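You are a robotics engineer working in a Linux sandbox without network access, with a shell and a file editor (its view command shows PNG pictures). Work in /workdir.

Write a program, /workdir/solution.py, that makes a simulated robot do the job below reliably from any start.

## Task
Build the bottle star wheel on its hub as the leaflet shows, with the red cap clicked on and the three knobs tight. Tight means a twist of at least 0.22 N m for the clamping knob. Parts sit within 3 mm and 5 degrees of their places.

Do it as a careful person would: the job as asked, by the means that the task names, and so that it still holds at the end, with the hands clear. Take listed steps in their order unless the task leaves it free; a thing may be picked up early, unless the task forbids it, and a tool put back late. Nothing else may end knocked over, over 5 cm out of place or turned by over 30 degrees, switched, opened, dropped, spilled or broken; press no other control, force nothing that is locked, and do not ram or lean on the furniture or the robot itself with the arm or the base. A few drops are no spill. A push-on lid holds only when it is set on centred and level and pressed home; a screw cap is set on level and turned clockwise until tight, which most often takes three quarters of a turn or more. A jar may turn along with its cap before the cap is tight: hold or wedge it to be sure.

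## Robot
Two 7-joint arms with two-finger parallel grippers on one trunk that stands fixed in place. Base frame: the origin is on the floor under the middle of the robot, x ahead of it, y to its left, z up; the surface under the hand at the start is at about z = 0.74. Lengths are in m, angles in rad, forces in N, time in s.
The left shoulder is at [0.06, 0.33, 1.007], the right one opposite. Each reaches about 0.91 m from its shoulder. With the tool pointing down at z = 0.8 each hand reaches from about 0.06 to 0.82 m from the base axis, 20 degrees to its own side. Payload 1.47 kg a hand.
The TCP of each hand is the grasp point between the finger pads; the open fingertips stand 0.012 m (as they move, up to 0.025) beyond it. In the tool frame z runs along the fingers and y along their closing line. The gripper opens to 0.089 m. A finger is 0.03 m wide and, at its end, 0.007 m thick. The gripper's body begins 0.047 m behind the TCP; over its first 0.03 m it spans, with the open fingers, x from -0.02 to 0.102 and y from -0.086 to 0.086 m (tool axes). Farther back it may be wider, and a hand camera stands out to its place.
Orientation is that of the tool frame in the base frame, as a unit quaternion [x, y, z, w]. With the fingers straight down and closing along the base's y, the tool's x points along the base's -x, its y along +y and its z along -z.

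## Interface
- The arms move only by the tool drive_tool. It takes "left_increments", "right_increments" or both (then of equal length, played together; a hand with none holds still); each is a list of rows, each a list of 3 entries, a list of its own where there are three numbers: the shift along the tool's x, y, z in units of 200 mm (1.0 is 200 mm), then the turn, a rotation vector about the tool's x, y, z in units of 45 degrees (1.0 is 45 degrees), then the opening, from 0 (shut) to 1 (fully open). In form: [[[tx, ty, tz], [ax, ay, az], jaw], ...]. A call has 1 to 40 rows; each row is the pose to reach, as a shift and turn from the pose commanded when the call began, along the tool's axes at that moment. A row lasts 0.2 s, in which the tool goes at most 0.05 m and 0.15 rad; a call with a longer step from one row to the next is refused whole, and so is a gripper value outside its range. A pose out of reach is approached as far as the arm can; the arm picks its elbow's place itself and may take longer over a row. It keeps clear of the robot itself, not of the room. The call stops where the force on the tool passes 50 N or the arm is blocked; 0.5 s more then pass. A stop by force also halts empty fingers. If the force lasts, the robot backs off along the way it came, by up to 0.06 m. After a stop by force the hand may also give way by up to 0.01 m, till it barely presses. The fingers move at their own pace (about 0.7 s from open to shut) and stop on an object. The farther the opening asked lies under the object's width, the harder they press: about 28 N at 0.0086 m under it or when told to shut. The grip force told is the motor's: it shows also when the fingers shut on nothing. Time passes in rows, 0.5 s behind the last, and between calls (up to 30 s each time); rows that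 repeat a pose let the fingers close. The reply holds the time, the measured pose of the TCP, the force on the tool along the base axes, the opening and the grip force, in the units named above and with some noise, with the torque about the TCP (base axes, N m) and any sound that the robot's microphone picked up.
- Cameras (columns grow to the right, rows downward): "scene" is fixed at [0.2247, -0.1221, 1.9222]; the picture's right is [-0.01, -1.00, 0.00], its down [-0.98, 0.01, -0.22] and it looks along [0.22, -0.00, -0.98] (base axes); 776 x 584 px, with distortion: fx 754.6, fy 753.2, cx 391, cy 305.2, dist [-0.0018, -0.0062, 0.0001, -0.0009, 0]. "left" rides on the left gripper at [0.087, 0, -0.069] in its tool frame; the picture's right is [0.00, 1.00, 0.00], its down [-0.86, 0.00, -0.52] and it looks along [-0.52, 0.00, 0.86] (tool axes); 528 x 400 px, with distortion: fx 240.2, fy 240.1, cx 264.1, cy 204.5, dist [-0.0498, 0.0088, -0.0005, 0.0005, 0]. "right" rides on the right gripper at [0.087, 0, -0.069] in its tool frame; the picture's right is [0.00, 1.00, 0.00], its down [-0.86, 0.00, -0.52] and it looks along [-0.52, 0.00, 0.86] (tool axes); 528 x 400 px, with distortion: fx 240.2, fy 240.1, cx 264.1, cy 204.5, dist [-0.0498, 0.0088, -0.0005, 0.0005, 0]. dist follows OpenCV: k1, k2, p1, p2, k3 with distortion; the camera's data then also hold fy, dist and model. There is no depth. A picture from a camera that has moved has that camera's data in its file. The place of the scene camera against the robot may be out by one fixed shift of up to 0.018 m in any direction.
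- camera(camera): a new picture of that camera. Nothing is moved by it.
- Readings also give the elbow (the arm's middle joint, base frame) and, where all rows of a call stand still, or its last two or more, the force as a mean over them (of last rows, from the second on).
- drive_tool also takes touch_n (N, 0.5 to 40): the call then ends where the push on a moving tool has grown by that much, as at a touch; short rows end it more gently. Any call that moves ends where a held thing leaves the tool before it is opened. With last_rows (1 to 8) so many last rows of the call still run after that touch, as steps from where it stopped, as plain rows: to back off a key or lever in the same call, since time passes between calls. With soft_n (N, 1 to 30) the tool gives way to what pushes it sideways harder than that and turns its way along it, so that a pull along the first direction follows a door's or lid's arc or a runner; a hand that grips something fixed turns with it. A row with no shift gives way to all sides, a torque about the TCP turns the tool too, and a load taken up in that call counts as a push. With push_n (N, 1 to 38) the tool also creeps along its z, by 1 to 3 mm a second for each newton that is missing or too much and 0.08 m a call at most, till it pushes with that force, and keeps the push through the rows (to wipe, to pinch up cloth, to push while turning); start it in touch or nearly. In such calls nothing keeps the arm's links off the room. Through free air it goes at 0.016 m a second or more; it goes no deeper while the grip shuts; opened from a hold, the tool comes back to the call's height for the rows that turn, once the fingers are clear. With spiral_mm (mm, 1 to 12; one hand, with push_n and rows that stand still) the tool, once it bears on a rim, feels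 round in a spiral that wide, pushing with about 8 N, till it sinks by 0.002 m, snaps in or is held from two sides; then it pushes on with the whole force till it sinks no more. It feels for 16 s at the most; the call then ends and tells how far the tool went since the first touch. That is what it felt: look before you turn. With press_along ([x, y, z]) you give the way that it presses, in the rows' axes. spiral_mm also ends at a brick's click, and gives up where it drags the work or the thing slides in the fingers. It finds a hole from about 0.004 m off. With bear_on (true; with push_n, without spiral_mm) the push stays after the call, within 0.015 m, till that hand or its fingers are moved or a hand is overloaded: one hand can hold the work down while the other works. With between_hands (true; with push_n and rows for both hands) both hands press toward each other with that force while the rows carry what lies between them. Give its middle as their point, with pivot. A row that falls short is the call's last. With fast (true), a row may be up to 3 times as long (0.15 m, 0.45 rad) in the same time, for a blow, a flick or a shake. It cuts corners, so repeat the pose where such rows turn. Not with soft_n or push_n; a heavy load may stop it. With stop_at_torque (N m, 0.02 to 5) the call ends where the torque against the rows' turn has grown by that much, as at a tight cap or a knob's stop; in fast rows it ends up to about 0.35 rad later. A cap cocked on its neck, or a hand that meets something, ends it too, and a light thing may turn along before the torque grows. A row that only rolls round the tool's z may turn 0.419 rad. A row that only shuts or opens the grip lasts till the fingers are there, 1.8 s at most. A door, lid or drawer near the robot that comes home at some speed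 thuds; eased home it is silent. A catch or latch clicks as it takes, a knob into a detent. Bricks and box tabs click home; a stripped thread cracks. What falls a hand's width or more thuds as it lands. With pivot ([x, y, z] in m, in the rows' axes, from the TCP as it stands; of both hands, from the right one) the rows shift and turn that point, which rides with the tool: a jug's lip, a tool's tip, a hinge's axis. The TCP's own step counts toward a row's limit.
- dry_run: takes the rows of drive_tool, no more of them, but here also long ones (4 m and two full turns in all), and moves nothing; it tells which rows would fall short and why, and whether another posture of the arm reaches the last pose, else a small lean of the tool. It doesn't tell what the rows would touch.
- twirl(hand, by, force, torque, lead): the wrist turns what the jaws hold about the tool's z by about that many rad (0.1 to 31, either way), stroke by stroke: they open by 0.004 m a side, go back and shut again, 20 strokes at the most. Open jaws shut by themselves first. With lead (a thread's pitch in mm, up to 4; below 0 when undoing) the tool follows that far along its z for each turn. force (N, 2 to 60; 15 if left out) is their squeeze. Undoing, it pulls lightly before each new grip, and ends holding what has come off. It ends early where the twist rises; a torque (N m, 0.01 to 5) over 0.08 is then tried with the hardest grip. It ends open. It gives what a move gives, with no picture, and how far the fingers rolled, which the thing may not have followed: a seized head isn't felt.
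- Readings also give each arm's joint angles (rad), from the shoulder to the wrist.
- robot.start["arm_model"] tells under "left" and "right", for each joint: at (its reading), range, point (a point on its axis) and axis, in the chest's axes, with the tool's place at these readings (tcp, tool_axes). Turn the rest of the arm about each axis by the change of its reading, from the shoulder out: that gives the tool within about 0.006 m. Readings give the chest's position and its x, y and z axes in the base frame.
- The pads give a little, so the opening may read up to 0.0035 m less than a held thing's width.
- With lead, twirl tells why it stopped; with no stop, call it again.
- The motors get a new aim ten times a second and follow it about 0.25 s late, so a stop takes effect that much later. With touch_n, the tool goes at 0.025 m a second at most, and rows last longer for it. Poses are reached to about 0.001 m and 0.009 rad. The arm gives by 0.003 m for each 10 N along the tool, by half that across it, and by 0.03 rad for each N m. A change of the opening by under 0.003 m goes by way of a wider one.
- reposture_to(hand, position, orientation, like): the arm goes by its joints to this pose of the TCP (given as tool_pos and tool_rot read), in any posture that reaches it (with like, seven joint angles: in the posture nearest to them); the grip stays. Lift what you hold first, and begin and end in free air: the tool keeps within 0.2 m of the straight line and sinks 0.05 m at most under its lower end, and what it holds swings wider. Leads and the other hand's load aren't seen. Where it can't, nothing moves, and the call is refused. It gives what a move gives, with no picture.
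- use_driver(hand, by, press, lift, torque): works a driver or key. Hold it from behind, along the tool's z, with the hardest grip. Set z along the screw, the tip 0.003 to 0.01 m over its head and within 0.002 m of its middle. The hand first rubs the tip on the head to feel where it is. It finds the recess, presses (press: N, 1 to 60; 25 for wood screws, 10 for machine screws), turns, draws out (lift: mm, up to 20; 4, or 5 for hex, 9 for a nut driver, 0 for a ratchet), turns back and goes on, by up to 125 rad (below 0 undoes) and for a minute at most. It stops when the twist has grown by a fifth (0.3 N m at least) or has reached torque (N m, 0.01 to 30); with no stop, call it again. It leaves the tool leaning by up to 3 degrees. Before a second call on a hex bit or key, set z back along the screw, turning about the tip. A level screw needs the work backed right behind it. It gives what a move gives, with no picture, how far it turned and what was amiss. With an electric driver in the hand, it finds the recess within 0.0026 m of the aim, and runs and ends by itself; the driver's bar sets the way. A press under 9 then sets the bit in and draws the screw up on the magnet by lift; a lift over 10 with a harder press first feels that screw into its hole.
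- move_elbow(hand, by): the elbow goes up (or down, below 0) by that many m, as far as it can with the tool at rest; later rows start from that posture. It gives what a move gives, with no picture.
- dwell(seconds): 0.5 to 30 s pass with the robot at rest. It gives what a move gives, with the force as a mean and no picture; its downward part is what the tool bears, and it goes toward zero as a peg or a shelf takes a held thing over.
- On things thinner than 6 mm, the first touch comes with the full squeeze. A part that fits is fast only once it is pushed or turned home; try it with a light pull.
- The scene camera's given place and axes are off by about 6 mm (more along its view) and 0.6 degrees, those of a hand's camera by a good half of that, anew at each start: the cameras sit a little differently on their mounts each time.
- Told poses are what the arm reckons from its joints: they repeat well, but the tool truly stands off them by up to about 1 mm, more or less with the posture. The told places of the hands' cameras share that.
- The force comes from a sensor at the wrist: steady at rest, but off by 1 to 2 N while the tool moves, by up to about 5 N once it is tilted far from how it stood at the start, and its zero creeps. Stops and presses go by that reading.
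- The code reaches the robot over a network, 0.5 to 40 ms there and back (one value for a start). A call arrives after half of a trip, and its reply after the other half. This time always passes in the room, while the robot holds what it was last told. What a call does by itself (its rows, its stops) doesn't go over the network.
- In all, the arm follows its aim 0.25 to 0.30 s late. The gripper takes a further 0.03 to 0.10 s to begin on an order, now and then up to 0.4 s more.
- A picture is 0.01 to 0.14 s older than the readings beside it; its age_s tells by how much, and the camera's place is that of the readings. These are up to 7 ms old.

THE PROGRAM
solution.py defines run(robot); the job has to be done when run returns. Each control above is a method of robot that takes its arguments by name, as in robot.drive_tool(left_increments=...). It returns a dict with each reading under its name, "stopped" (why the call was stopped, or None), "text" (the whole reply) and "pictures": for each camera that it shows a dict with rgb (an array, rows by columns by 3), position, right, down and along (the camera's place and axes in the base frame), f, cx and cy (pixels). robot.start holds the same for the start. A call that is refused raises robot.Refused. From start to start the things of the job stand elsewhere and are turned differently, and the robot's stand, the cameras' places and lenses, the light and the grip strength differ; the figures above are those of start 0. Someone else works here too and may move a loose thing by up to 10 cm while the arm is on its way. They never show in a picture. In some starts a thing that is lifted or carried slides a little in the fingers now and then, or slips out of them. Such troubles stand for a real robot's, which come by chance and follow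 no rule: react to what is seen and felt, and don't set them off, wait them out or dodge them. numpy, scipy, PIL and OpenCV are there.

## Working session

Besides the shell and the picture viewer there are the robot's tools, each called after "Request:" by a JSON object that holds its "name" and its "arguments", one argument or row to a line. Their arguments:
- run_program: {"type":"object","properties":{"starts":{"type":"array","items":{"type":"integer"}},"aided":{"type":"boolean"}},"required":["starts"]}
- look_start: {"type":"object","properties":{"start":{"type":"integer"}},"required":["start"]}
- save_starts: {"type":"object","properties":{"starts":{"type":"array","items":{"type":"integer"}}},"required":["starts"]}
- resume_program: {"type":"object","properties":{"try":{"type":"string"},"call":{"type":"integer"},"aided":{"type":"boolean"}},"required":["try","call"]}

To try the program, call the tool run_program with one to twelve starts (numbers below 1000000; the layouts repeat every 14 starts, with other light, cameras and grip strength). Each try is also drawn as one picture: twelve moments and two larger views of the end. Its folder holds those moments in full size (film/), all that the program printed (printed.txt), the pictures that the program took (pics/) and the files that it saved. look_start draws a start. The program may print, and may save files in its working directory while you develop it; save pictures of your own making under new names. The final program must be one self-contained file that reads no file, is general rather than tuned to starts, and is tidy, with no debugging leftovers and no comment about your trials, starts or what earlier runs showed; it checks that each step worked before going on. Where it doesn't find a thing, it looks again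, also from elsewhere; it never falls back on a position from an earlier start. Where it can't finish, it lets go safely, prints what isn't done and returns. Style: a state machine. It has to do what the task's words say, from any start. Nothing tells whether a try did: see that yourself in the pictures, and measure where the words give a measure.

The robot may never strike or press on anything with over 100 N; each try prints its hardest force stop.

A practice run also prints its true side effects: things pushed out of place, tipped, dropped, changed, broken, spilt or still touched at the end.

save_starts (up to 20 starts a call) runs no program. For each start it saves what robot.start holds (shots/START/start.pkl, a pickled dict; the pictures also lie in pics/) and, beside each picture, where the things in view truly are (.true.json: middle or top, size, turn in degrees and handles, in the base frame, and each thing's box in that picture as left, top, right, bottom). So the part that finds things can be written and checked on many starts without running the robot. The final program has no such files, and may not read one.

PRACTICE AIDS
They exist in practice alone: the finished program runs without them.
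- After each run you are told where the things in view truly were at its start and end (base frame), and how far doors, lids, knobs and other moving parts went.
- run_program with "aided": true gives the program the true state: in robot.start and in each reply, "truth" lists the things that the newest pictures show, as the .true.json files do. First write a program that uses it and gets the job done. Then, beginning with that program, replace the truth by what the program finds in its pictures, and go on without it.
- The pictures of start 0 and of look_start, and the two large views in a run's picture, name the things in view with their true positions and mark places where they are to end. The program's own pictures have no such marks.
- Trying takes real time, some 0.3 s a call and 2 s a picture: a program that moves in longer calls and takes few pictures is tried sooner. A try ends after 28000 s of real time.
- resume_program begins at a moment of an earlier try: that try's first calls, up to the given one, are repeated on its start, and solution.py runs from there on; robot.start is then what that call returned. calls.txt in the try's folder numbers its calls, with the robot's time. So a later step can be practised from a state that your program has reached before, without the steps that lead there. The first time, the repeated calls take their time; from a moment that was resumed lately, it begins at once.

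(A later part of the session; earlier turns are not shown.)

```bash
cd /workdir; ls; wc -l dev/src/*; cat dev/mk.sh
```

```text
__pycache__
dev
pics
runs
shots
solution.py
start0
view
    92 dev/src/00_head.py
   206 dev/src/10_shapes.py
   287 dev/src/20_vision.py
   313 dev/src/25_finder.py
   176 dev/src/30_arm.py
   379 dev/src/40_plan.py
   230 dev/src/45_bench.py
   356 dev/src/50_build.py
  2039 total
#!/bin/bash
# mk.sh [STOP_AFTER] [state.pkl] : dev build.  mk.sh final : build without dev lines
cd /workdir
if [ "$1" = final ]; then cat dev/src/*.py | grep -v '#dev$' | sed 's/ or len(bench.fitted) >= STOP_AFTER//' > solution.py
else
cat dev/src/*.py dev/devhooks.py > solution.py
echo "STOP_AFTER = ${1:-99}; MOST_TROUBLES = ${TROUBLES:-4}; MOST_SURVEYS = ${SURVEYS:-3}" >> solution.py
python3 - "$2" "$3" >> solution.py <<'PY'
import sys,zlib,base64
blob=base64.b64encode(zlib.compress(open(sys.argv[1],'rb').read())).decode() if sys.argv[1] else None
print(f'BLOB = {blob!r}')
if sys.argv[2]: print(open(sys.argv[2]).read())
else: print('''
def run(robot):
    b = DEV.restore(robot, BLOB) if BLOB else Builder(robot)
    try: b.run(b.choose if BLOB else b.survey)
    except Exception:
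        DEV.note("CRASH", _tb.format_exc()); print("CRASH", _tb.format_exc()[-600:])
    print("fitted", len(b.bench.fitted), "troubles", b.troubles, "real %.0f cpu %.0f" % (_time.time() - DEV.t0, _time.process_time()))
''')
PY
fi
python3 -m py_compile solution.py && echo built $(wc -l < solution.py)
```

```bash
cd /workdir; cat dev/src/00_head.py dev/src/10_shapes.py dev/src/30_arm.py
```

```text
"""Builds the bottle star wheel on its hub, in the order of the leaflet.

Every part is a stack of prisms.  The hand cameras fit these models to the edges in
their pictures; a planner picks grips that are clear of everything seen; a state
machine fetches each part, stands it upright if need be, fits it and checks it.
"""
from contextlib import suppress
from functools import cached_property, lru_cache
from itertools import islice, product

import cv2
import numpy as np
from scipy import ndimage
from scipy.spatial.transform import Rotation

MM = 0.001
DEG = np.pi / 180
UP = np.array([0.0, 0.0, 1.0])
HANDS = ("left", "right")


class Trouble(Exception):
    """A step did not go as planned; the state machine looks again and retries."""


# ---------------------------------------------------------------- poses (4 x 4)

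def frame(position=(0, 0, 0), axes=None):
    pose = np.eye(4)
    pose[:3, 3] = position
    if axes is not None:
        pose[:3, :3] = axes
    return pose


def turned(vector):
    return cv2.Rodrigues(np.asarray(vector, float))[0]


def turn_of(axes):
    return Rotation.from_matrix(axes).as_rotvec()


def about(axis, angle):
    return frame(axes=turned(np.eye(3)["xyz".index(axis)] * angle))


def inverse(pose):
    return frame(-pose[:3, :3].T @ pose[:3, 3], pose[:3, :3].T)


def apply(pose, points):
    return np.asarray(points) @ pose[:3, :3].T + pose[:3, 3]


def shifted(pose, shift):
    return frame(pose[:3, 3] + shift, pose[:3, :3])


def nudged(pose, twist):
    """The pose shifted by twist[:3] and turned about its own origin by twist[3:]."""
    return frame(pose[:3, 3] + twist[:3], turned(twist[3:]) @ pose[:3, :3])


def twist_to(pose, goal):
    return np.r_[goal[:3, 3] - pose[:3, 3], turn_of(goal[:3, :3] @ pose[:3, :3].T)]


def unit(vectors):
    vectors = np.asarray(vectors, float)
    return vectors / np.maximum(np.linalg.norm(vectors, axis=-1, keepdims=True), 1e-12)


def heading(pose):
    return np.arctan2(pose[1, 0], pose[0, 0])


def lean(pose):
    return np.arccos(np.clip(pose[2, 2], -1, 1))


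def wrapped(angle, period=2 * np.pi):
    return (angle + period / 2) % period - period / 2


def upright(position, yaw=0.0):
    return frame(position) @ about("z", yaw)


def tool_down(position, yaw=0.0, tilt=0.0):
    """A tool pose; at yaw 0 the camera is on the robot's side, and a tilt raises it."""
    return upright(position, yaw) @ about("y", np.pi + tilt)


# ---------------------------------------------------------------- shapes

def circle(radius, centre=(0, 0), sides=32):
    angles = np.arange(sides) * 2 * np.pi / sides
    return np.c_[np.cos(angles), np.sin(angles)] * radius + centre


def oblong(x0, x1, y0, y1):
    return np.array([(x0, y0), (x1, y0), (x1, y1), (x0, y1)], float)


def spun(points, angle):
    return np.asarray(points, float) @ about("z", angle)[:2, :2].T


class Prism:
    """An outline with holes, drawn counter-clockwise in mm and raised from z0 to z1."""

    def __init__(self, z0, z1, outline, holes=()):
        self.z0, self.z1 = z0 * MM, z1 * MM
        self.loops = [np.asarray(outline) * MM] + [np.asarray(h)[::-1] * MM for h in holes]
        low, high = self.loops[0].min(0), self.loops[0].max(0)
        self.centre = (low + high) / 2
        self.radius = np.linalg.norm(self.loops[0] - self.centre, axis=1).max()
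        self.cell = max(0.2 * MM, (high - low).max() / 600)
        self.corner = low - 3 * MM
        size = np.ceil((high + 3 * MM - self.corner) / self.cell).astype(int)
        inside = np.zeros(size[::-1], np.uint8)
        cv2.fillPoly(inside, [np.round((l - self.corner) / self.cell * 16).astype(np.int32)
                              for l in self.loops], 1, shift=4)
        self.field = self.cell * (ndimage.distance_transform_edt(1 - inside)
                                  - ndimage.distance_transform_edt(inside) + inside)

    def flat_distance(self, xy):
        """Signed distance from the outline, below zero inside the material."""
        cells = (xy - self.corner) / self.cell
        held = np.clip(cells, 0, np.array(self.field.shape[::-1]) - 1)
        index = np.rint(held).astype(int)
        return (self.field[index[..., 1], index[..., 0]]
                + np.linalg.norm(cells - held, axis=-1) * self.cell)

    def distance(self, points):
        flat = self.flat_distance(points[..., :2])
        high = np.maximum(self.z0 - points[..., 2], points[..., 2] - self.z1)
        return (np.hypot(np.maximum(flat, 0), np.maximum(high, 0))
                + np.minimum(np.maximum(flat, high), 0))

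    def hides(self, points, eye):
        """Which of the points this prism hides from the eye."""
        ray = eye - points
        with np.errstate(divide="ignore", invalid="ignore"):
            ends = (np.array([self.z0 + 0.2 * MM, self.z1 - 0.2 * MM]) - points[:, 2:]) / ray[:, 2:]
            length = np.maximum(np.linalg.norm(ray[:, :2], axis=1), 1e-9)
            nearest = ((self.centre - points[:, :2]) * ray[:, :2]).sum(1) / length ** 2
            miss = np.linalg.norm(points[:, :2] + nearest[:, None] * ray[:, :2] - self.centre, axis=1)
            half = np.sqrt(self.radius ** 2 - miss ** 2) / length
            enter = np.maximum(np.maximum(ends.min(1), nearest - half), 0)
            leave = np.minimum(np.minimum(ends.max(1), nearest + half), 1)
        hidden = enter < leave
        if hidden.any():
            along = np.linspace(enter[hidden], leave[hidden], 12, axis=1)[..., None]
            path = points[hidden, None, :2] + along * ray[hidden, None, :2]
            hidden[hidden] = self.flat_distance(path).min(1) < -0.3 * MM - self.cell / 2
        return hidden

    def walls(self, spacing):
        """Points along the outlines, with the direction and the outward normal there."""
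        points, tangents = [], []
        for loop in self.loops:
            sides = np.roll(loop, -1, 0) - loop
            run = np.r_[0, np.cumsum(np.linalg.norm(sides, axis=1))]
            count = max(8, int(run[-1] / spacing))
            at = (np.arange(count) + 0.5) * run[-1] / count
            side = np.searchsorted(run, at) - 1
            tangents.append(unit(sides)[side])
            points.append(loop[side] + tangents[-1] * (at - run[side])[:, None])
        tangents = np.vstack(tangents)
        return np.vstack(points), tangents, np.c_[tangents[:, 1], -tangents[:, 0]]

    def edges(self, spacing):
        """Rows of: point, direction, the normals of the two faces, and whether it is a crease."""
        points, tangents, normals = self.walls(spacing)
        one = np.ones(len(points))
        rows = [np.c_[points, z * one, tangents, 0 * one, 0 * points, facing * one, normals, 0 * one, one]
                for z, facing in ((self.z0, -1), (self.z1, 1))]
        count = int((self.z1 - self.z0) / spacing)
        heights = self.z0 + (np.arange(count) + 0.5) * (self.z1 - self.z0) / max(count, 1)
        for loop in self.loops:
            after = unit(np.roll(loop, -1, 0) - loop)[:, ::-1] * [1, -1]
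            before = np.roll(after, 1, 0)
            crease = (after * before).sum(1) < 0.75
            one = np.ones(len(loop))
            rows += [np.c_[loop, z * one, 0 * loop, one, before, 0 * one, after, 0 * one, crease]
                     for z in heights]
        return np.vstack(rows)

    def skin(self, spacing):
        rim = self.walls(spacing)[0]
        heights = np.linspace(self.z0, self.z1, int((self.z1 - self.z0) / spacing) + 2)
        low, high = self.loops[0].min(0), self.loops[0].max(0)
        grid = np.mgrid[low[0]:high[0]:spacing, low[1]:high[1]:spacing].reshape(2, -1).T
        face = grid[self.flat_distance(grid) < 0]
        return np.vstack([np.c_[rim, np.full(len(rim), z)] for z in heights]
                         + [np.c_[face, np.full(len(face), z)] for z in (self.z0, self.z1)])


class Shape:
    """A rigid thing made of prisms; fold is its symmetry about z, 0 for a round thing."""

    def __init__(self, name, prisms, spacing, fold, colour=None):
        self.name, self.prisms, self.fold, self.colour = name, prisms, fold, colour
        edges = []
        for prism in prisms:
            rows = prism.edges(spacing * MM)
            beside = rows[:, :3] + 0.4 * MM * (rows[:, 6:9] + rows[:, 9:12])
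            flush = rows[:, :3] + 0.5 * MM * (rows[:, 6:9] - rows[:, 9:12])
            buried = np.zeros(len(rows), bool)
            for other in (p for p in prisms if p is not prism):
                step = other.distance(rows[:, :3] + 0.5 * MM * (rows[:, 6:9] + 2 * rows[:, 9:12]))
                buried |= (other.distance(flush) < 0) & (other.distance(beside) > 0) & (step < 1.2 * MM)
                buried |= other.distance(rows[:, :3] + 0.5 * MM * (rows[:, 9:12] - rows[:, 6:9])) < 0
            edges.append(rows[~buried])
        self.edges = np.vstack(edges)
        self.dense = np.vstack([p.skin(0.7 * MM) for p in prisms])
        self.skin = np.vstack([p.skin(2.5 * spacing * MM) for p in prisms])
        self.height = max(p.z1 for p in prisms)
        self.middle = np.array([0, 0, self.height / 2])
        self.radius = np.linalg.norm(self.dense[:, :2], axis=1).max()
        self.reach = np.linalg.norm(self.dense - self.middle, axis=1).max()

    def distance(self, points):
        return np.min([p.distance(points) for p in self.prisms], axis=0)

    def hides(self, points, eye):
        hidden = np.zeros(len(points), bool)
        for prism in self.prisms:
            hidden[~hidden] = prism.hides(points[~hidden], eye)
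        return hidden

    def resting(self, axes, spot, floor):
        """The pose with these axes that has its middle over the spot and touches the floor."""
        position = np.r_[spot[:2], 0] - axes @ self.middle
        position[2] = floor - (self.skin @ axes[2]).min() + self.prisms[0].z0
        return frame(position, axes)


def plate_outline():
    angles = np.linspace(0.39, 1.205, 10)
    pocket = np.c_[117.76 - 45.23 * np.cos(angles), 45.23 * np.sin(angles)]
    half = np.vstack([[(58.9, 8.27), (65.7, 8.27), (65.7, 4.12), (72, 4.12), (72, 14.2)], pocket])
    sector = np.vstack([(half * [1, -1])[::-1], half, spun([(109.9, 0)], 30 * DEG)])
    return np.vstack([spun(sector, (30 + 60 * k) * DEG) for k in range(6)])


def knob_outline():
    angles = np.arange(48) * 2 * np.pi / 48
    return circle(1, sides=48) * (15.1 + 1.3 * np.cos(6 * angles))[:, None]


STUDS = circle(42, sides=3)
STUD_HOLES = [circle(3.9, centre, 16) for centre in circle(42, sides=6)]
PAD_HALF = np.array([(9.8, 12.7), (2.3, 12.7), (2.3, 3.6), (-4.6, 3.6), (-4.6, 7.9), (-10.5, 7.9)])

PEGS = [(0, y) for y in (251, 201, 151, 98, 45, -8, -68, -131, -194)]
POCKETS = [(x, y) for x in (-30, 30) for y in (-55, 0, 55)]

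HUB = Shape("hub", [Prism(0, 9, oblong(-74.2, 74.2, -74.2, 74.2)), Prism(23, 34.5, circle(67.5, sides=64)),
                    Prism(34.5, 109.2, circle(11.8)), Prism(109.2, 118.5, circle(7.4))]
            + [Prism(34.5, 110, circle(3.7, centre, 16)) for centre in STUDS]
            + [Prism(9, 13, circle(5, centre, 12)) for centre in oblong(-62, 62, -62, 62)], 2.5, 1)
RAIL = Shape("rail", [Prism(0, 7.5, oblong(-24.7, 24.7, -269.5, 269.5))]
             + [Prism(7.5, 17, circle(2.4, centre, 12)) for centre in PEGS], 3, 1, "wood")
TRAY = Shape("tray", [Prism(0, 4, oblong(-55, 55, -80, 80))]
             + [Prism(4, 18, oblong(-19, 19, -16.3, 16.3) + centre, [oblong(-15, 15, -12.3, 12.3) + centre])
                for centre in POCKETS], 3, 2, "wood")
RISER = Shape("riser", [Prism(0, 17, circle(54.6, sides=48))], 3, 0, "wood")
PLATE = Shape("star plate", [Prism(0.8, 12, plate_outline(), [circle(12.2)] + STUD_HOLES)], 2.5, 6, "orange")
SPACER = Shape("spacer", [Prism(0.5, 29.5, circle(9.8), [circle(4.3, sides=16)])], 1.2, 0)
PAD = Shape("pad", [Prism(2, 54, np.vstack([PAD_HALF, (PAD_HALF * [1, -1])[::-1]])),
                    Prism(54, 70, oblong(2.3, 9.8, -12.7, 12.7))], 1.5, 1, "green")
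DISC = Shape("clamp disc", [Prism(0.3, 5.3, circle(67.6, sides=64), [circle(12.5)] + STUD_HOLES),
                            Prism(5.3, 19, circle(19.4), [circle(12.5)])], 2.5, 6, "blue")
CAP = Shape("red cap", [Prism(0.4, 11, circle(14.6), [circle(7.7)]), Prism(11, 15.6, circle(14.6))], 1.5, 0, "red")
WASHER = Shape("washer", [Prism(0, 2.6, circle(10.6), [circle(4.8, sides=16)])], 1.2, 0, "brass")
KNOB = Shape("knob", [Prism(0.3, 27.1, circle(7.7, sides=24), [circle(4.3, sides=16)]),
                      Prism(27.1, 40, knob_outline())], 1.2, 6)


class Thing:
    """A shape at a pose; a loose thing is a part that is not on the hub yet."""

    def __init__(self, shape, pose, loose=False, merit=1.0):
        if shape in (PLATE, SPACER, WASHER) and pose[2, 2] < -0.2:
            pose = pose @ frame(2 * shape.middle) @ about("x", np.pi)
        self.shape, self.pose, self.loose, self.merit = shape, pose, loose, merit
        self.moves = 0

    @property
    def middle(self):
        return apply(self.pose, self.shape.middle)

    @property
    def skin(self):
        return apply(self.pose, self.shape.skin)


# ---------------------------------------------------------------- the arms

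FULL_OPEN = 0.0889
LIMIT_MARGIN = 0.12


class Arm:
    """One arm: its kinematics, its latest readings and its moves."""

    def __init__(self, rig, hand):
        self.rig, self.hand = rig, hand
        start = rig.robot.start
        model = start["arm_model"][hand]
        chest = frame(start["chest position"], np.array(start["chest axes"]).T)
        self.zero = np.array(model["at"])
        self.limits = np.array(model["range"]) + [LIMIT_MARGIN, -LIMIT_MARGIN]
        self.pivots = apply(chest, model["point"])
        self.axes = unit(model["axis"]) @ chest[:3, :3].T
        axes = Rotation.from_matrix(np.array(model["tool_axes"]).T).as_matrix()
        self.tool_at_zero = chest @ frame(model["tcp"], axes)
        self.shoulder = self.pivots[0]
        self.side = 1 if hand == "left" else -1
        self.jaw = 1.0
        self.offset = np.zeros(3)     # from where the arm reckons its tool to be to where it is
        self.aim = self.pose

    def reading(self, name):
        return np.array(self.rig.readings[f"{self.hand}_{name}"])

    @property
    def pose(self):
        return frame(self.reading("tool_pos") + self.offset, Rotation.from_quat(self.reading("tool_rot")).as_matrix())

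    @property
    def joints(self):
        return self.reading("joint angles")

    @property
    def opening(self):
        return float(self.reading("opening"))

    def forward(self, joints):
        """The tool's pose, and a point on and the direction of each joint's axis."""
        turn, shift, pivots, axes = np.eye(3), np.zeros(3), [], []
        for pivot, axis, angle in zip(self.pivots, self.axes, joints - self.zero):
            pivots.append(turn @ pivot + shift)
            axes.append(turn @ axis)
            turn = turn @ turned(axis * angle)
            shift = pivots[-1] - turn @ pivot
        return frame(shift, turn) @ self.tool_at_zero, np.array(pivots), np.array(axes)

    def _step(self, joints, goal, pull=0.0):
        """One damped least-squares step toward the goal; pull raises the elbow."""
        pose, pivots, axes = self.forward(joints)
        jacobian = np.vstack([np.cross(axes, pose[:3, 3] - pivots).T, 0.3 * axes.T])
        error = twist_to(pose, goal) * [1, 1, 1, 0.3, 0.3, 0.3]
        wish = np.zeros(7)
        wish[2] = -pull * joints[2]
        solved = np.linalg.solve(jacobian @ jacobian.T + 1e-4 * np.eye(6), error - jacobian @ wish)
        step = wish + jacobian.T @ solved
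        return joints + step / max(1, np.abs(step).max() / 0.5), np.linalg.norm(error)

    def _allowed(self, joints):
        return bool(np.all((joints > self.limits[:, 0]) & (joints < self.limits[:, 1])) and joints[3] > 0.45)

    def posture(self, goal):
        """Joint angles that reach the goal with the elbow up, or None."""
        wrist = goal[:3, 3] - 0.247 * goal[:3, 2] - self.shoulder
        if np.linalg.norm(wrist) > 0.72:
            return None
        joints = np.array([np.arctan2(wrist[1], wrist[0]) * self.axes[0, 2], 0.2, 0, 1.8, 0, 1.4, 0])
        pose, _, axes = self.forward(joints)
        level = turned(np.cross(goal[:3, 2], pose[:3, 2])) @ goal[:3, 0]
        joints[6] = np.arctan2(np.cross(pose[:3, 0], level) @ axes[6], pose[:3, 0] @ level)
        for count in range(40):
            joints, error = self._step(joints, goal, 0.7 if count < 20 else 0)
            if error < 2e-4 and (abs(joints[2]) < 0.1 or count >= 20):
                joints[6] = wrapped(joints[6])
                return joints if self._allowed(joints) else None
        return None

    def follow(self, joints, path):
        """The joint angles along a path of poses, or None if the arm cannot keep to it."""
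        trail = []
        for goal in path:
            before = joints
            for _ in range(3):
                joints, error = self._step(joints, goal)
            if error > 0.003 or np.abs(joints - before).max() > 0.6 or not self._allowed(joints):
                return None
            trail.append(joints)
        return trail

    def _play(self, poses, **options):
        steps = [inverse(self.aim) @ pose for pose in poses]
        rows = [[(s[:3, 3] / 0.2).tolist(), (turn_of(s[:3, :3]) / (45 * DEG)).tolist(), self.jaw] for s in steps]
        return self.rig.call("drive_tool", **{f"{self.hand}_increments": rows}, **options)

    def drive(self, path, jaw=None, **options):
        """Runs through the poses; gives the reason if the robot stopped or fell short on the way."""
        if jaw is not None:
            self.jaw = float(np.clip(jaw / FULL_OPEN, 0, 1))
        for first in range(0, len(path), 40):
            chunk = path[first:first + 40]
            stopped = self._play(chunk, **options)
            miss = twist_to(chunk[-1], self.pose)
            size = np.linalg.norm(miss[:3]) + 0.1 * np.linalg.norm(miss[3:])
            self.aim = self.pose if stopped or size > 0.005 else nudged(chunk[-1], 0.25 * miss)
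            if size > 0.005 and not stopped: DEV.note("   MISS", miss * 1e3, self.joints, self.rig.readings["text"][:200].replace("\n", "|"))  #dev
            if stopped or size > 0.015:
                return stopped or "it fell short"
        return None

    def push(self, newtons, rows, **options):
        """Pushes along the tool with this force, and then eases off."""
        stopped = self._play([self.aim] * rows, push_n=newtons, **options)
        DEV.feel("   pushed", self, stopped)  #dev
        self._play([self.aim] * 3, push_n=1)
        self.aim = self.pose

    def slide(self, goal, step=0.02, turn=0.1, rest=0, **options):
        return self.drive(line(self.aim, goal, step, turn) + [goal] * rest, **options)

    def settle(self, goal, within=0.3 * MM):
        """The joints move in small steps, so aim again until the tool stands where it should."""
        for _ in range(5):
            self.slide(goal, 0.01, 0.05, rest=1)
            miss = twist_to(self.pose, goal)
            if np.linalg.norm(miss[:2]) < within and np.linalg.norm(miss[3:]) < 0.007:
                break
            self.aim = nudged(self.aim, -0.3 * miss)

    def set_jaws(self, opening):
        self.drive([self.aim], jaw=opening)

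    def look(self):
        return self.rig.look(self)


def line(start, goal, step, turn, spins=0):
    """Poses on the straight way to the goal, with so many extra full turns about the vertical."""
    change = Rotation.from_matrix(goal[:3, :3] @ start[:3, :3].T).as_quat()
    yaw = wrapped(2 * np.arctan2(change[2], change[3]))
    swing = turn_of(turned(-yaw * UP) @ goal[:3, :3] @ start[:3, :3].T)
    yaw += 2 * np.pi * spins
    shift = goal[:3, 3] - start[:3, 3]
    count = int(np.ceil(max(np.linalg.norm(shift) / step, np.hypot(yaw, np.linalg.norm(swing)) / turn, 1)))
    return [frame(start[:3, 3] + share * shift, turned(share * yaw * UP) @ turned(share * swing) @ start[:3, :3])
            for share in np.arange(1, count + 1) / count]


class Rig:
    """The robot: its calls, its latest readings, its arms and their cameras."""

    def __init__(self, robot):
        self.robot = robot
        self.readings = robot.start
        self.mounts = {hand: CAMERA for hand in HANDS}
        self.arms = [Arm(self, hand) for hand in HANDS]
        self.heard = ""

    def call(self, control, **arguments):
        try:
            self.readings = getattr(self.robot, control)(**arguments)
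        except self.robot.Refused as refusal:
            raise Trouble(f"{control} was refused: {refusal}") from None
        self.heard += str(self.readings.get("heard", ""))
        DEV.called(self, control)  #dev
        return self.readings["stopped"]

    def look(self, arm):
        picture = self.robot.camera(camera=arm.hand)["pictures"][arm.hand]
        DEV.called(self, "camera", arm)  #dev
        return View(picture, arm.hand, arm.opening, self.mounts, arm.offset)
```

```bash
cd /workdir; cat dev/src/40_plan.py
```

```text
# ---------------------------------------------------------------- room for the hand

MARGINS = (1, 2, 3, 5, 8)     # mm that the hand keeps off things when it grips or lets go
TRAVEL_MARGIN = 25            # mm that it keeps off them on its way
JAW_GAP = 0.005               # between each open finger and the part


@lru_cache(maxsize=None)
def gripper_points(millimetres):
    """Points all over the hand at this opening, close together on the fingers."""
    points = []
    for box in gripper_boxes(millimetres * MM):
        spacing = 4 * MM if box[2] > -0.02 else 8 * MM if box[2] > -0.1 else 16 * MM
        steps = [np.linspace(-1, 1, int(2 * half / spacing) + 2) for half in box[3:]]
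        grid = np.stack(np.meshgrid(*steps), -1).reshape(-1, 3)
        points.append(box[:3] + grid[np.abs(grid).max(1) == 1] * box[3:])
    return np.vstack(points)


def hand_points(*openings):
    return np.vstack([gripper_points(round(opening / MM)) for opening in openings])


class Room:
    """The heights that the hand has to stay above, grown sideways by several margins."""

    def __init__(self, things, wall):
        heights = relief(things) / MM
        heights = np.where(heights > 0, np.minimum(heights + 1.5, 255), 0).astype(np.uint8)
        heights |= cv2.resize(np.uint8(wall) * 255, heights.shape[::-1], interpolation=cv2.INTER_NEAREST)
        self.grown = {margin: cv2.dilate(heights, round_brush(margin)) for margin in (0, *MARGINS)}
        self.grown[TRAVEL_MARGIN] = cv2.dilate(heights, np.ones((2 * TRAVEL_MARGIN,) * 2))

    def lack(self, points, margin):
        """How far the points have to rise to be clear; below zero if they are."""
        return (TABLE_Z + MM * self.grown[margin][cells(points, MM)] - points[..., 2]).max(-1)

    def clearance(self, points):
        """The widest margin that the points keep, 0 if they would touch something."""
        points = points[points[:, 2] < TABLE_Z + 0.26]
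        return next((margin for margin in MARGINS[::-1] if self.lack(points, margin) <= 0), 0)

    def height(self, pose, points, floor=0.06):
        """The height of the tool at which these points of it travel safely."""
        points = apply(pose, points[::3])
        return pose[2, 3] + max(self.lack(points, TRAVEL_MARGIN), TABLE_Z + floor - points[:, 2].min()) + 0.02

    def route(self, arm, start, joints, goal, points, floor=0.06, step=0.04, turn=0.13):
        """A way up, across and down to the goal that the arm can follow, and its joints there."""
        for spins in (0, 1, -1):
            across = [start] + line(start, goal, step, turn, spins)
            heights = np.array([max(pose[2, 3], self.height(pose, points, floor)) for pose in across])
            apart = np.abs(np.arange(len(across)) - np.arange(len(across))[:, None])
            heights = (heights - 0.018 * np.maximum(apart - 1, 0)).max(1)
            across = [shifted(pose, UP * (height - pose[2, 3])) for pose, height in zip(across, heights)]
            path = (line(start, across[0], 0.025, turn) + across[:1]) * bool(heights[0] > start[2, 3] + 0.005)
            path += across[1:] + line(across[-1], goal, 0.025, turn) * bool(heights[-1] > goal[2, 3])
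            trail = arm.follow(joints, path)
            if trail:
                return path, trail[-1]
        return None, None


# ---------------------------------------------------------------- grips

class Pinch:
    """Two opposite places where a shape can be squeezed, in mm and degrees.

    The fingers close across width along one of the azimuths (any, if None), on a patch
    of this breadth round the centre between two heights.  In a grip for fitting the
    part, the tool is along its axis with the fingertips at the height tip.
    """

    def __init__(self, width, heights, tip=None, azimuths=None, centre=(0, 0), breadth=0):
        self.width, self.tip, self.azimuths = width * MM, tip, azimuths
        self.centre = np.r_[centre, 0] * MM
        self.patch = np.array(list(product(np.linspace(-breadth / 2, breadth / 2, 3), np.arange(*heights, 1.0)))) * MM

    def frames(self, pose):
        """Frames on the part whose y is a closing line, for the part at this pose."""
        level = np.degrees(np.arctan2(pose[2, 1], pose[2, 0])) + 90 if abs(pose[2, 2]) < 0.99 else -np.degrees(heading(pose))
        return [upright(self.centre, (azimuth - 90) * DEG) for azimuth in self.azimuths or level + np.arange(0, 360, 15)]


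PINCHES = {SPACER: [Pinch(20, (1, 30), 18)],
           PAD: [Pinch(7.5, (55, 70), 57.5, (0, 180), (6.05, 0), 24), Pinch(25.4, (3, 70), 57.5, (90, 270), (6.05, 0), 7),
                 Pinch(20.3, (3, 54), None, (0, 180), (-0.35, 0), 15)],
           DISC: [Pinch(39.5, (7, 20), 11)],
           CAP: [Pinch(29.6, (1, 16), 5)],
           WASHER: [Pinch(21.6, (0, 3), -2.5), Pinch(21.6, (0, 3), 0.4)],
           KNOB: [Pinch(30, (28, 41), 31, range(30, 360, 60)), Pinch(33, (28, 41)), Pinch(15.6, (1, 27))]}
RIGHTINGS = [(0,), (90, -90), (180,)]     # leans at which a part may be set down, the best first


class Plan:
    """A move of a thing by an arm; hold is the tool's pose on the thing, seat is where it is fitted."""

    def __init__(self, arm, thing, hold, width, goal, seat=None, droop=0.0, way=()):
        self.arm, self.thing, self.hold, self.width = arm, thing, hold, width
        self.goal, self.seat, self.droop, self.way = goal, seat, droop, list(way)

    @property
    def opening(self):
        return self.width + 2 * JAW_GAP

    def points(self):
        """The hand and its load, along the tool's axes."""
        return np.vstack([hand_points(self.width), apply(inverse(self.hold), self.thing.shape.skin)])


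def slides_off(shape, pose, hold, width):
    """Whether the fingers squeeze nothing but the pinch, and open ones pass the part straight up."""
    shut, parted = (apply(hold, hand_points(opening)[::2]) for opening in (width + 2 * MM, width + 2 * JAW_GAP))
    rising = parted + np.arange(0, 2 * shape.reach, 5 * MM)[:, None, None] * pose[2, :3]
    near = [points[np.linalg.norm(points - shape.middle, axis=-1) < shape.reach + 2 * MM] for points in (shut, rising)]
    return shape.distance(near[0]).min(initial=1) > -0.6 * MM and shape.distance(near[1]).min(initial=1) > 1.2 * MM


def fitting_grips(thing):
    for pinch in PINCHES[thing.shape]:
        if pinch.tip is not None:
            for base in pinch.frames(thing.pose):
                yield base @ frame(UP * (pinch.tip * MM + fingertip(pinch.width))) @ about("y", np.pi), pinch


def turning_grips(thing, room, leans):
    """Grips from which the thing can be set down at one of these leans: score, hold, width, axes."""
    offsets = np.array(list(product(np.arange(-40, 41, 2), np.arange(-70, 71, 2)))) * MM
    for pinch in PINCHES[thing.shape]:
        tips = np.array(list(product((-0.0155, 0, 0.0155), (-1, 1), (0, 1, 2), (0, -0.011, -0.03))))
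        tips = np.c_[tips[:, 0], tips[:, 1] * (pinch.width / 2 + tips[:, 2] * (JAW_GAP + 0.007) / 2), tips[:, 3]]
        for base, slant, rest in product(pinch.frames(thing.pose), np.arange(-180, 180, 15), leans):
            tool = about("y", np.pi + slant * DEG)
            source = thing.pose @ base @ tool
            tilts = np.degrees(np.arctan2(source[2, 0], -source[2, 2])), wrapped(slant + rest, 360)
            if abs(source[2, 1]) > 0.3 or not all(-47 < tilt < 62 for tilt in tilts):
                continue
            patch = pinch.patch @ tool[np.ix_((0, 2), (0, 2))] - offsets[:, None]
            covered = (np.abs(patch[..., 0]) < 0.014) & (patch[..., 1] < -0.5 * MM) & (patch[..., 1] > -0.03)
            length = covered.sum(1) / 3
            usable = np.flatnonzero(length >= min(7, len(pinch.patch) / 3 - 1))
            fingers = tips + np.insert(offsets[usable], 1, 0, 1)[:, None]
            axes = (about("y", rest * DEG) @ inverse(base))[:3, :3]
            landed = thing.shape.resting(axes, np.zeros(2), 0) @ base @ tool
            free = (room.lack(apply(source, fingers), 2) < -1.5 * MM) & (apply(landed, fingers)[..., 2].min(1) > 2 * MM)
            if free.any():
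                usable = usable[free]
                middle = (patch[usable] * covered[usable, :, None]).sum(1) / covered[usable].sum(1)[:, None]
                scores = np.minimum(length[usable], 16) - 150 * np.linalg.norm(middle + (0, 0.01), axis=1)
                side, deep = offsets[usable[scores.argmax()]]
                hold = base @ tool @ frame((side, 0, deep - fingertip(pinch.width)))
                yield scores.max() - 0.002 * np.sum((np.array(tilts) - 5) ** 2), hold, pinch.width, axes


# ---------------------------------------------------------------- handling a star plate

# A plate is held by the tip of one arm, where it would swivel if it were carried level.
# So it is tipped up as it is lifted, laid on the far stud, and levelled on that.
PLATE_WIDTH = 0.028
HINGE = frame((0.103, 0, 0.006))
STUD_TOP = 0.112


def drooped(angle):
    return HINGE @ about("y", -angle) @ inverse(HINGE)


def tipping(room, pose, hold, droop):
    """The tool's way from the grip until the plate hangs clear, even if it swivels."""
    path, rise = [], 0.0
    for angle in np.arange(3, 67, 3) * DEG:
        skin = apply(pose @ drooped(angle), PLATE.skin)
        rise = max(rise, room.lack(skin, 0) + 2 * MM, apply(pose, PLATE.skin)[:, 2].min() - skin[:, 2].min())
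        path.append(shifted(pose @ drooped(min(angle, droop)) @ hold, UP * rise))
    return path


def levelling(level, hold, droop, swivel):
    """The tool's way while the plate, hanging at droop + swivel, is levelled on the far stud."""
    path = []
    for share in np.linspace(1, 0, int((droop + swivel) / (3 * DEG)) + 2):
        angle = share * (droop + swivel)
        hinge = (-0.042, 0, 0) + apply(about("y", -angle), (0.145 + 0.025 * np.sin(angle), 0, 0.006))
        path.append(level @ frame(hinge - HINGE[:3, 3]) @ drooped(share * droop) @ hold)
    return path


def hanging_points(hold, droop):
    plates = [apply(inverse(hold) @ drooped(angle * DEG - droop), PLATE.skin) for angle in (droop / DEG, 45, 66)]
    return np.vstack([hand_points(PLATE_WIDTH), *plates])


# ---------------------------------------------------------------- choosing the next move

class Seat:
    """Where a part belongs; it meets its guide entry mm higher, and is let go drop mm higher."""

    def __init__(self, shape, pose, entry, drop):
        self.shape, self.pose, self.entry, self.drop = shape, pose, entry * MM, drop * MM

    def turns(self):
        return np.arange(self.shape.fold or 24) * 2 * np.pi / (self.shape.fold or 24)


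class Planner:
    """Plans on what is known of the table."""

    def __init__(self, arms, things, wall, bare):
        self.arms, self.things, self.wall, self.bare = arms, things, wall, bare
        self.hub = next(thing for thing in things if thing.shape is HUB)
        self.rooms = {}

    def room(self, without=None):
        if without not in self.rooms:
            self.rooms[without] = Room([thing for thing in self.things if thing is not without], self.wall)
        return self.rooms[without]

    def covered(self, thing):
        others = [other for other in self.things if other.loose and other is not thing
                  and np.linalg.norm(other.middle - thing.middle) < other.shape.reach + thing.shape.reach]
        top = thing.middle + 0.85 * (thing.skin - thing.middle)
        return bool(others) and (TABLE_Z + relief(others)[cells(top, MM)] - top[:, 2]).max() > 8 * MM

    def next_move(self, seats):
        """The fitting of a part if one can be fitted, else a move that makes way for that."""
        shape = seats[0].shape
        loose = sorted((thing for thing in self.things if thing.loose),
                       key=lambda thing: np.linalg.norm(thing.middle - self.hub.middle))
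        parts = [thing for thing in loose if thing.shape is shape]
        small = [thing for thing in loose if thing.shape is not PLATE]
        if shape is PLATE:
            under = [thing for thing in small if np.linalg.norm((thing.middle - self.hub.middle)[:2])
                     < (0.135 if lean(thing.pose) < 30 * DEG else 0.16)]
            plans = map(self.setting_down, under) if under else (self.laying(thing, seats[0]) for thing in parts)
        else:
            parts.sort(key=lambda thing: self.arms[0].posture(tool_down(thing.middle, np.pi / 2 * self.arms[0].side)) is None)
            plans = (self.fitting(thing, seats) for thing in parts)
        in_way = [other for other in small if other not in parts and other.moves < 2
                  and any(other.shape.distance(apply(inverse(other.pose), part.skin)).min() < 0.06 for part in parts)]
        for attempts in (plans, (self.setting_down(thing) for thing in parts if shape is not PLATE), map(self.setting_down, in_way)):
            for plan in filter(None, attempts):
                return plan
        raise Trouble(f"no way to fit a {shape.name}")

    def fitting(self, thing, seats):
        if lean(thing.pose) > 30 * DEG or self.covered(thing):
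            return None
        room, options = self.room(thing), []
        for hold, pinch in fitting_grips(thing):
            points = hand_points(pinch.width, pinch.width + 2 * JAW_GAP)
            source = room.clearance(apply(thing.pose @ hold, points))
            if source < 2 or not slides_off(thing.shape, thing.pose, hold, pinch.width):
                continue
            for number, seat in enumerate(seats):
                for turn in seat.turns()[::1 if thing.shape.fold else 2]:
                    goal = seat.pose @ upright(UP * seat.drop, turn)
                    target = room.clearance(apply(goal @ hold, points))
                    swing = abs(wrapped(heading(goal @ hold) - heading(thing.pose @ hold)))
                    score = min(source, 5) + min(target, 5) + (source + target) / 8 - 0.4 * swing
                    score -= 2 * PINCHES[thing.shape].index(pinch) + 0.5 * number
                    if target >= 1:
                        options.append((score, hold, pinch.width, goal, seat))
        options.sort(key=lambda option: -option[0])
        for arm in self.arms:
            reaches = lru_cache(None)(lambda key: arm.posture(np.frombuffer(key).reshape(4, 4)) is not None)
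            for _, hold, width, goal, seat in options:
                poses = thing.pose @ hold, goal @ hold, shifted(goal @ hold, UP * (seat.entry + 0.04))
                if all(reaches(np.round(pose, 4).tobytes()) for pose in poses):
                    return Plan(arm, thing, hold, width, goal, seat)
        return None

    def free_spots(self, thing):
        """Clear places on the table within reach of the arm that is nearest the hub, the handiest first."""
        grid = centres(Finder.CELL)
        free = self.bare & (self.room(thing).grown[2][cells(grid, MM)] == 0)
        space = cv2.distanceTransform(np.uint8(free), cv2.DIST_L2, 5)[::6, ::6].ravel() * Finder.CELL
        spots = grid[::6, ::6].reshape(-1, 2)
        away = np.linalg.norm(spots - self.hub.middle[:2], axis=1)
        shoulder = min((arm.shoulder for arm in self.arms), key=lambda point: np.linalg.norm(point - self.hub.middle))
        good = ((space > thing.shape.reach + 0.008) & (away > 0.15 + thing.shape.reach)
                & (np.linalg.norm(spots - shoulder[:2], axis=1) < 0.65))
        cost = away + 0.5 * np.linalg.norm(spots - thing.middle[:2], axis=1) - 5 * np.minimum(space, 0.05)
        return spots[good][np.argsort(cost[good])]

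    def landing(self, arm, thing, hold, width, axes):
        """A pose on a free spot at which the arm can set the thing down and grip it anew, or None."""
        room, holds = self.room(thing), [(hold, width)]
        landed = Thing(thing.shape, thing.shape.resting(axes, AREA.mean(0), TABLE_Z))
        if axes[2, 2] < 0.9:
            grips = sorted(turning_grips(landed, Room([], self.wall & False), RIGHTINGS[int(axes[2, 2] < -0.9)]),
                           key=lambda grip: -grip[0])
            holds += islice(((grip[1], grip[2]) for grip in grips if slides_off(thing.shape, landed.pose, *grip[1:3])), 1)
        points = np.vstack([apply(grip, hand_points(size, size + 2 * JAW_GAP)) for grip, size in holds])
        facing = heading(thing.pose @ hold) - heading(landed.pose @ hold)
        for spot in self.free_spots(thing)[:360:3]:
            for turn in (0, 30, -30, 60, -60, 90, -90, 120, -120, 150, -150, 180):
                goal = thing.shape.resting(about("z", facing + turn * DEG)[:3, :3] @ axes, spot, TABLE_Z)
                if room.lack(apply(shifted(goal, UP * MM), points), 8) <= 0 and all(
                        arm.posture(shifted(goal @ grip, UP * rise)) is not None for grip, _ in holds for rise in (0, 0.12)):
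                    return goal
        return None

    def setting_down(self, thing):
        """A move to a free spot that leaves the thing upright, or at least no worse than it is."""
        if self.covered(thing) or thing.moves > 5:
            return None
        room = self.room(thing)
        for leans in RIGHTINGS[:1 + round(lean(thing.pose) / (90 * DEG))]:
            grips = sorted(turning_grips(thing, room, leans), key=lambda grip: -grip[0])
            for least in (3, 2):
                usable = ((hold, width, axes) for _, hold, width, axes in grips
                          if room.clearance(apply(thing.pose @ hold, hand_points(width, width + 2 * JAW_GAP))) >= least
                          and slides_off(thing.shape, thing.pose, hold, width)
                          and slides_off(thing.shape, frame(axes=axes), hold, width))
                for (hold, width, axes), arm in product(islice(usable, 30), self.arms):
                    if all(arm.posture(shifted(thing.pose @ hold, UP * rise)) is not None for rise in (0, 0.1)):
                        goal = self.landing(arm, thing, hold, width, axes)
                        if goal is not None:
                            return Plan(arm, thing, hold, width, goal)
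        return None

    def laying(self, thing, seat):
        """The fitting of a plate, tipped as far as an arm can manage."""
        room, points = self.room(thing), hand_points(PLATE_WIDTH, PLATE_WIDTH + 2 * JAW_GAP)
        for droop, flip, arm in product(np.radians((55, 45, 30, 15, 0)), (0, np.pi), self.arms):
            options = []
            for tip, side, deep in product(np.radians(range(0, 360, 60)), np.radians((60, 180, 300)), (-0.001, 0.002, 0.007)):
                hold = frame((0.111, 0, fingertip(PLATE_WIDTH) - deep)) @ about("y", np.pi) @ about("z", flip)
                source, goal = thing.pose @ about("z", tip), seat.pose @ about("z", side)
                drop = max(seat.drop, room.lack(apply(goal @ hold, points), 2))
                clear = room.clearance(apply(source @ hold, points))
                if (clear >= 2 or deep < 0 and room.lack(apply(source @ hold, points), 2) < 2 * MM) and drop < 0.01:
                    cost = abs(wrapped(heading(goal) - heading(source))) - 0.3 * clear
                    cost += 300 * abs(deep - (0.002 if droop > 40 * DEG else 0.007))
                    options.append((cost, source, shifted(goal, UP * drop), hold))
            for _, source, goal, hold in sorted(options, key=lambda option: option[0]):
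                way = self.plate_way(arm, room, source, goal, hold, droop)
                if way:
                    thing.pose = source
                    return Plan(arm, thing, hold, PLATE_WIDTH, goal, seat, droop, way)
        return None

    def plate_way(self, arm, room, source, goal, hold, droop):
        """The tool's whole way with a plate, if the arm can keep to it."""
        level = shifted(goal, UP * (self.hub.pose[2, 3] + STUD_TOP - goal[2, 3]))
        up, down = tipping(room, source, hold, droop), levelling(level, hold, droop, 60 * DEG - droop)
        joints = arm.posture(source @ hold)
        if joints is None or any(arm.posture(pose) is None for pose in (goal @ hold, up[-1], down[0])):
            return None
        if room.clearance(np.vstack([apply(shifted(pose, UP * 3 * MM), hand_points(PLATE_WIDTH)) for pose in up[::3] + down[::3]])) < 1:
            return None
        trail, down = arm.follow(joints, up), down + line(down[-1], goal @ hold, 0.02, 0.1)
        across, joints = room.route(arm, up[-1], trail[-1], down[0], hanging_points(hold, droop), 0) if trail else (None, None)
        return up + across + down if across and arm.follow(joints, down) else None


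def leaflet(hub):
    """The seats of each step of the leaflet, for a hub at this pose."""
    def on_studs(shape, height, drop):
        return [Seat(shape, hub @ frame(np.r_[stud, height] * MM), STUD_TOP / MM - height, drop) for stud in STUDS]

    def on_post(shape, height, entry, drop):
        return [Seat(shape, hub @ frame(UP * height * MM), entry - height, drop)]

    slots = [Seat(PAD, hub @ about("z", angle * DEG) @ frame((0.0699, 0, 0.035)), 54, 0.5) for angle in range(30, 360, 60)]
    return [on_post(PLATE, 35, 112, 1), on_studs(SPACER, 47, 0.5), on_post(PLATE, 77, 112, 1), slots,
            on_post(DISC, 89, 112, 0.5), on_post(CAP, 110, 120, 0), on_studs(WASHER, 95, 4.5), on_studs(KNOB, 97.6, 0)]


def open_seats(hub, fitted):
    """The free seats of the first step of the leaflet that is not complete."""
    for seats in leaflet(hub.pose):
        free = [seat for seat in seats if not any(
            thing.shape is seat.shape and np.linalg.norm(twist_to(thing.pose, seat.pose)[:3]) < 0.015 for thing in fitted)]
        if free:
            return free
    return []
```

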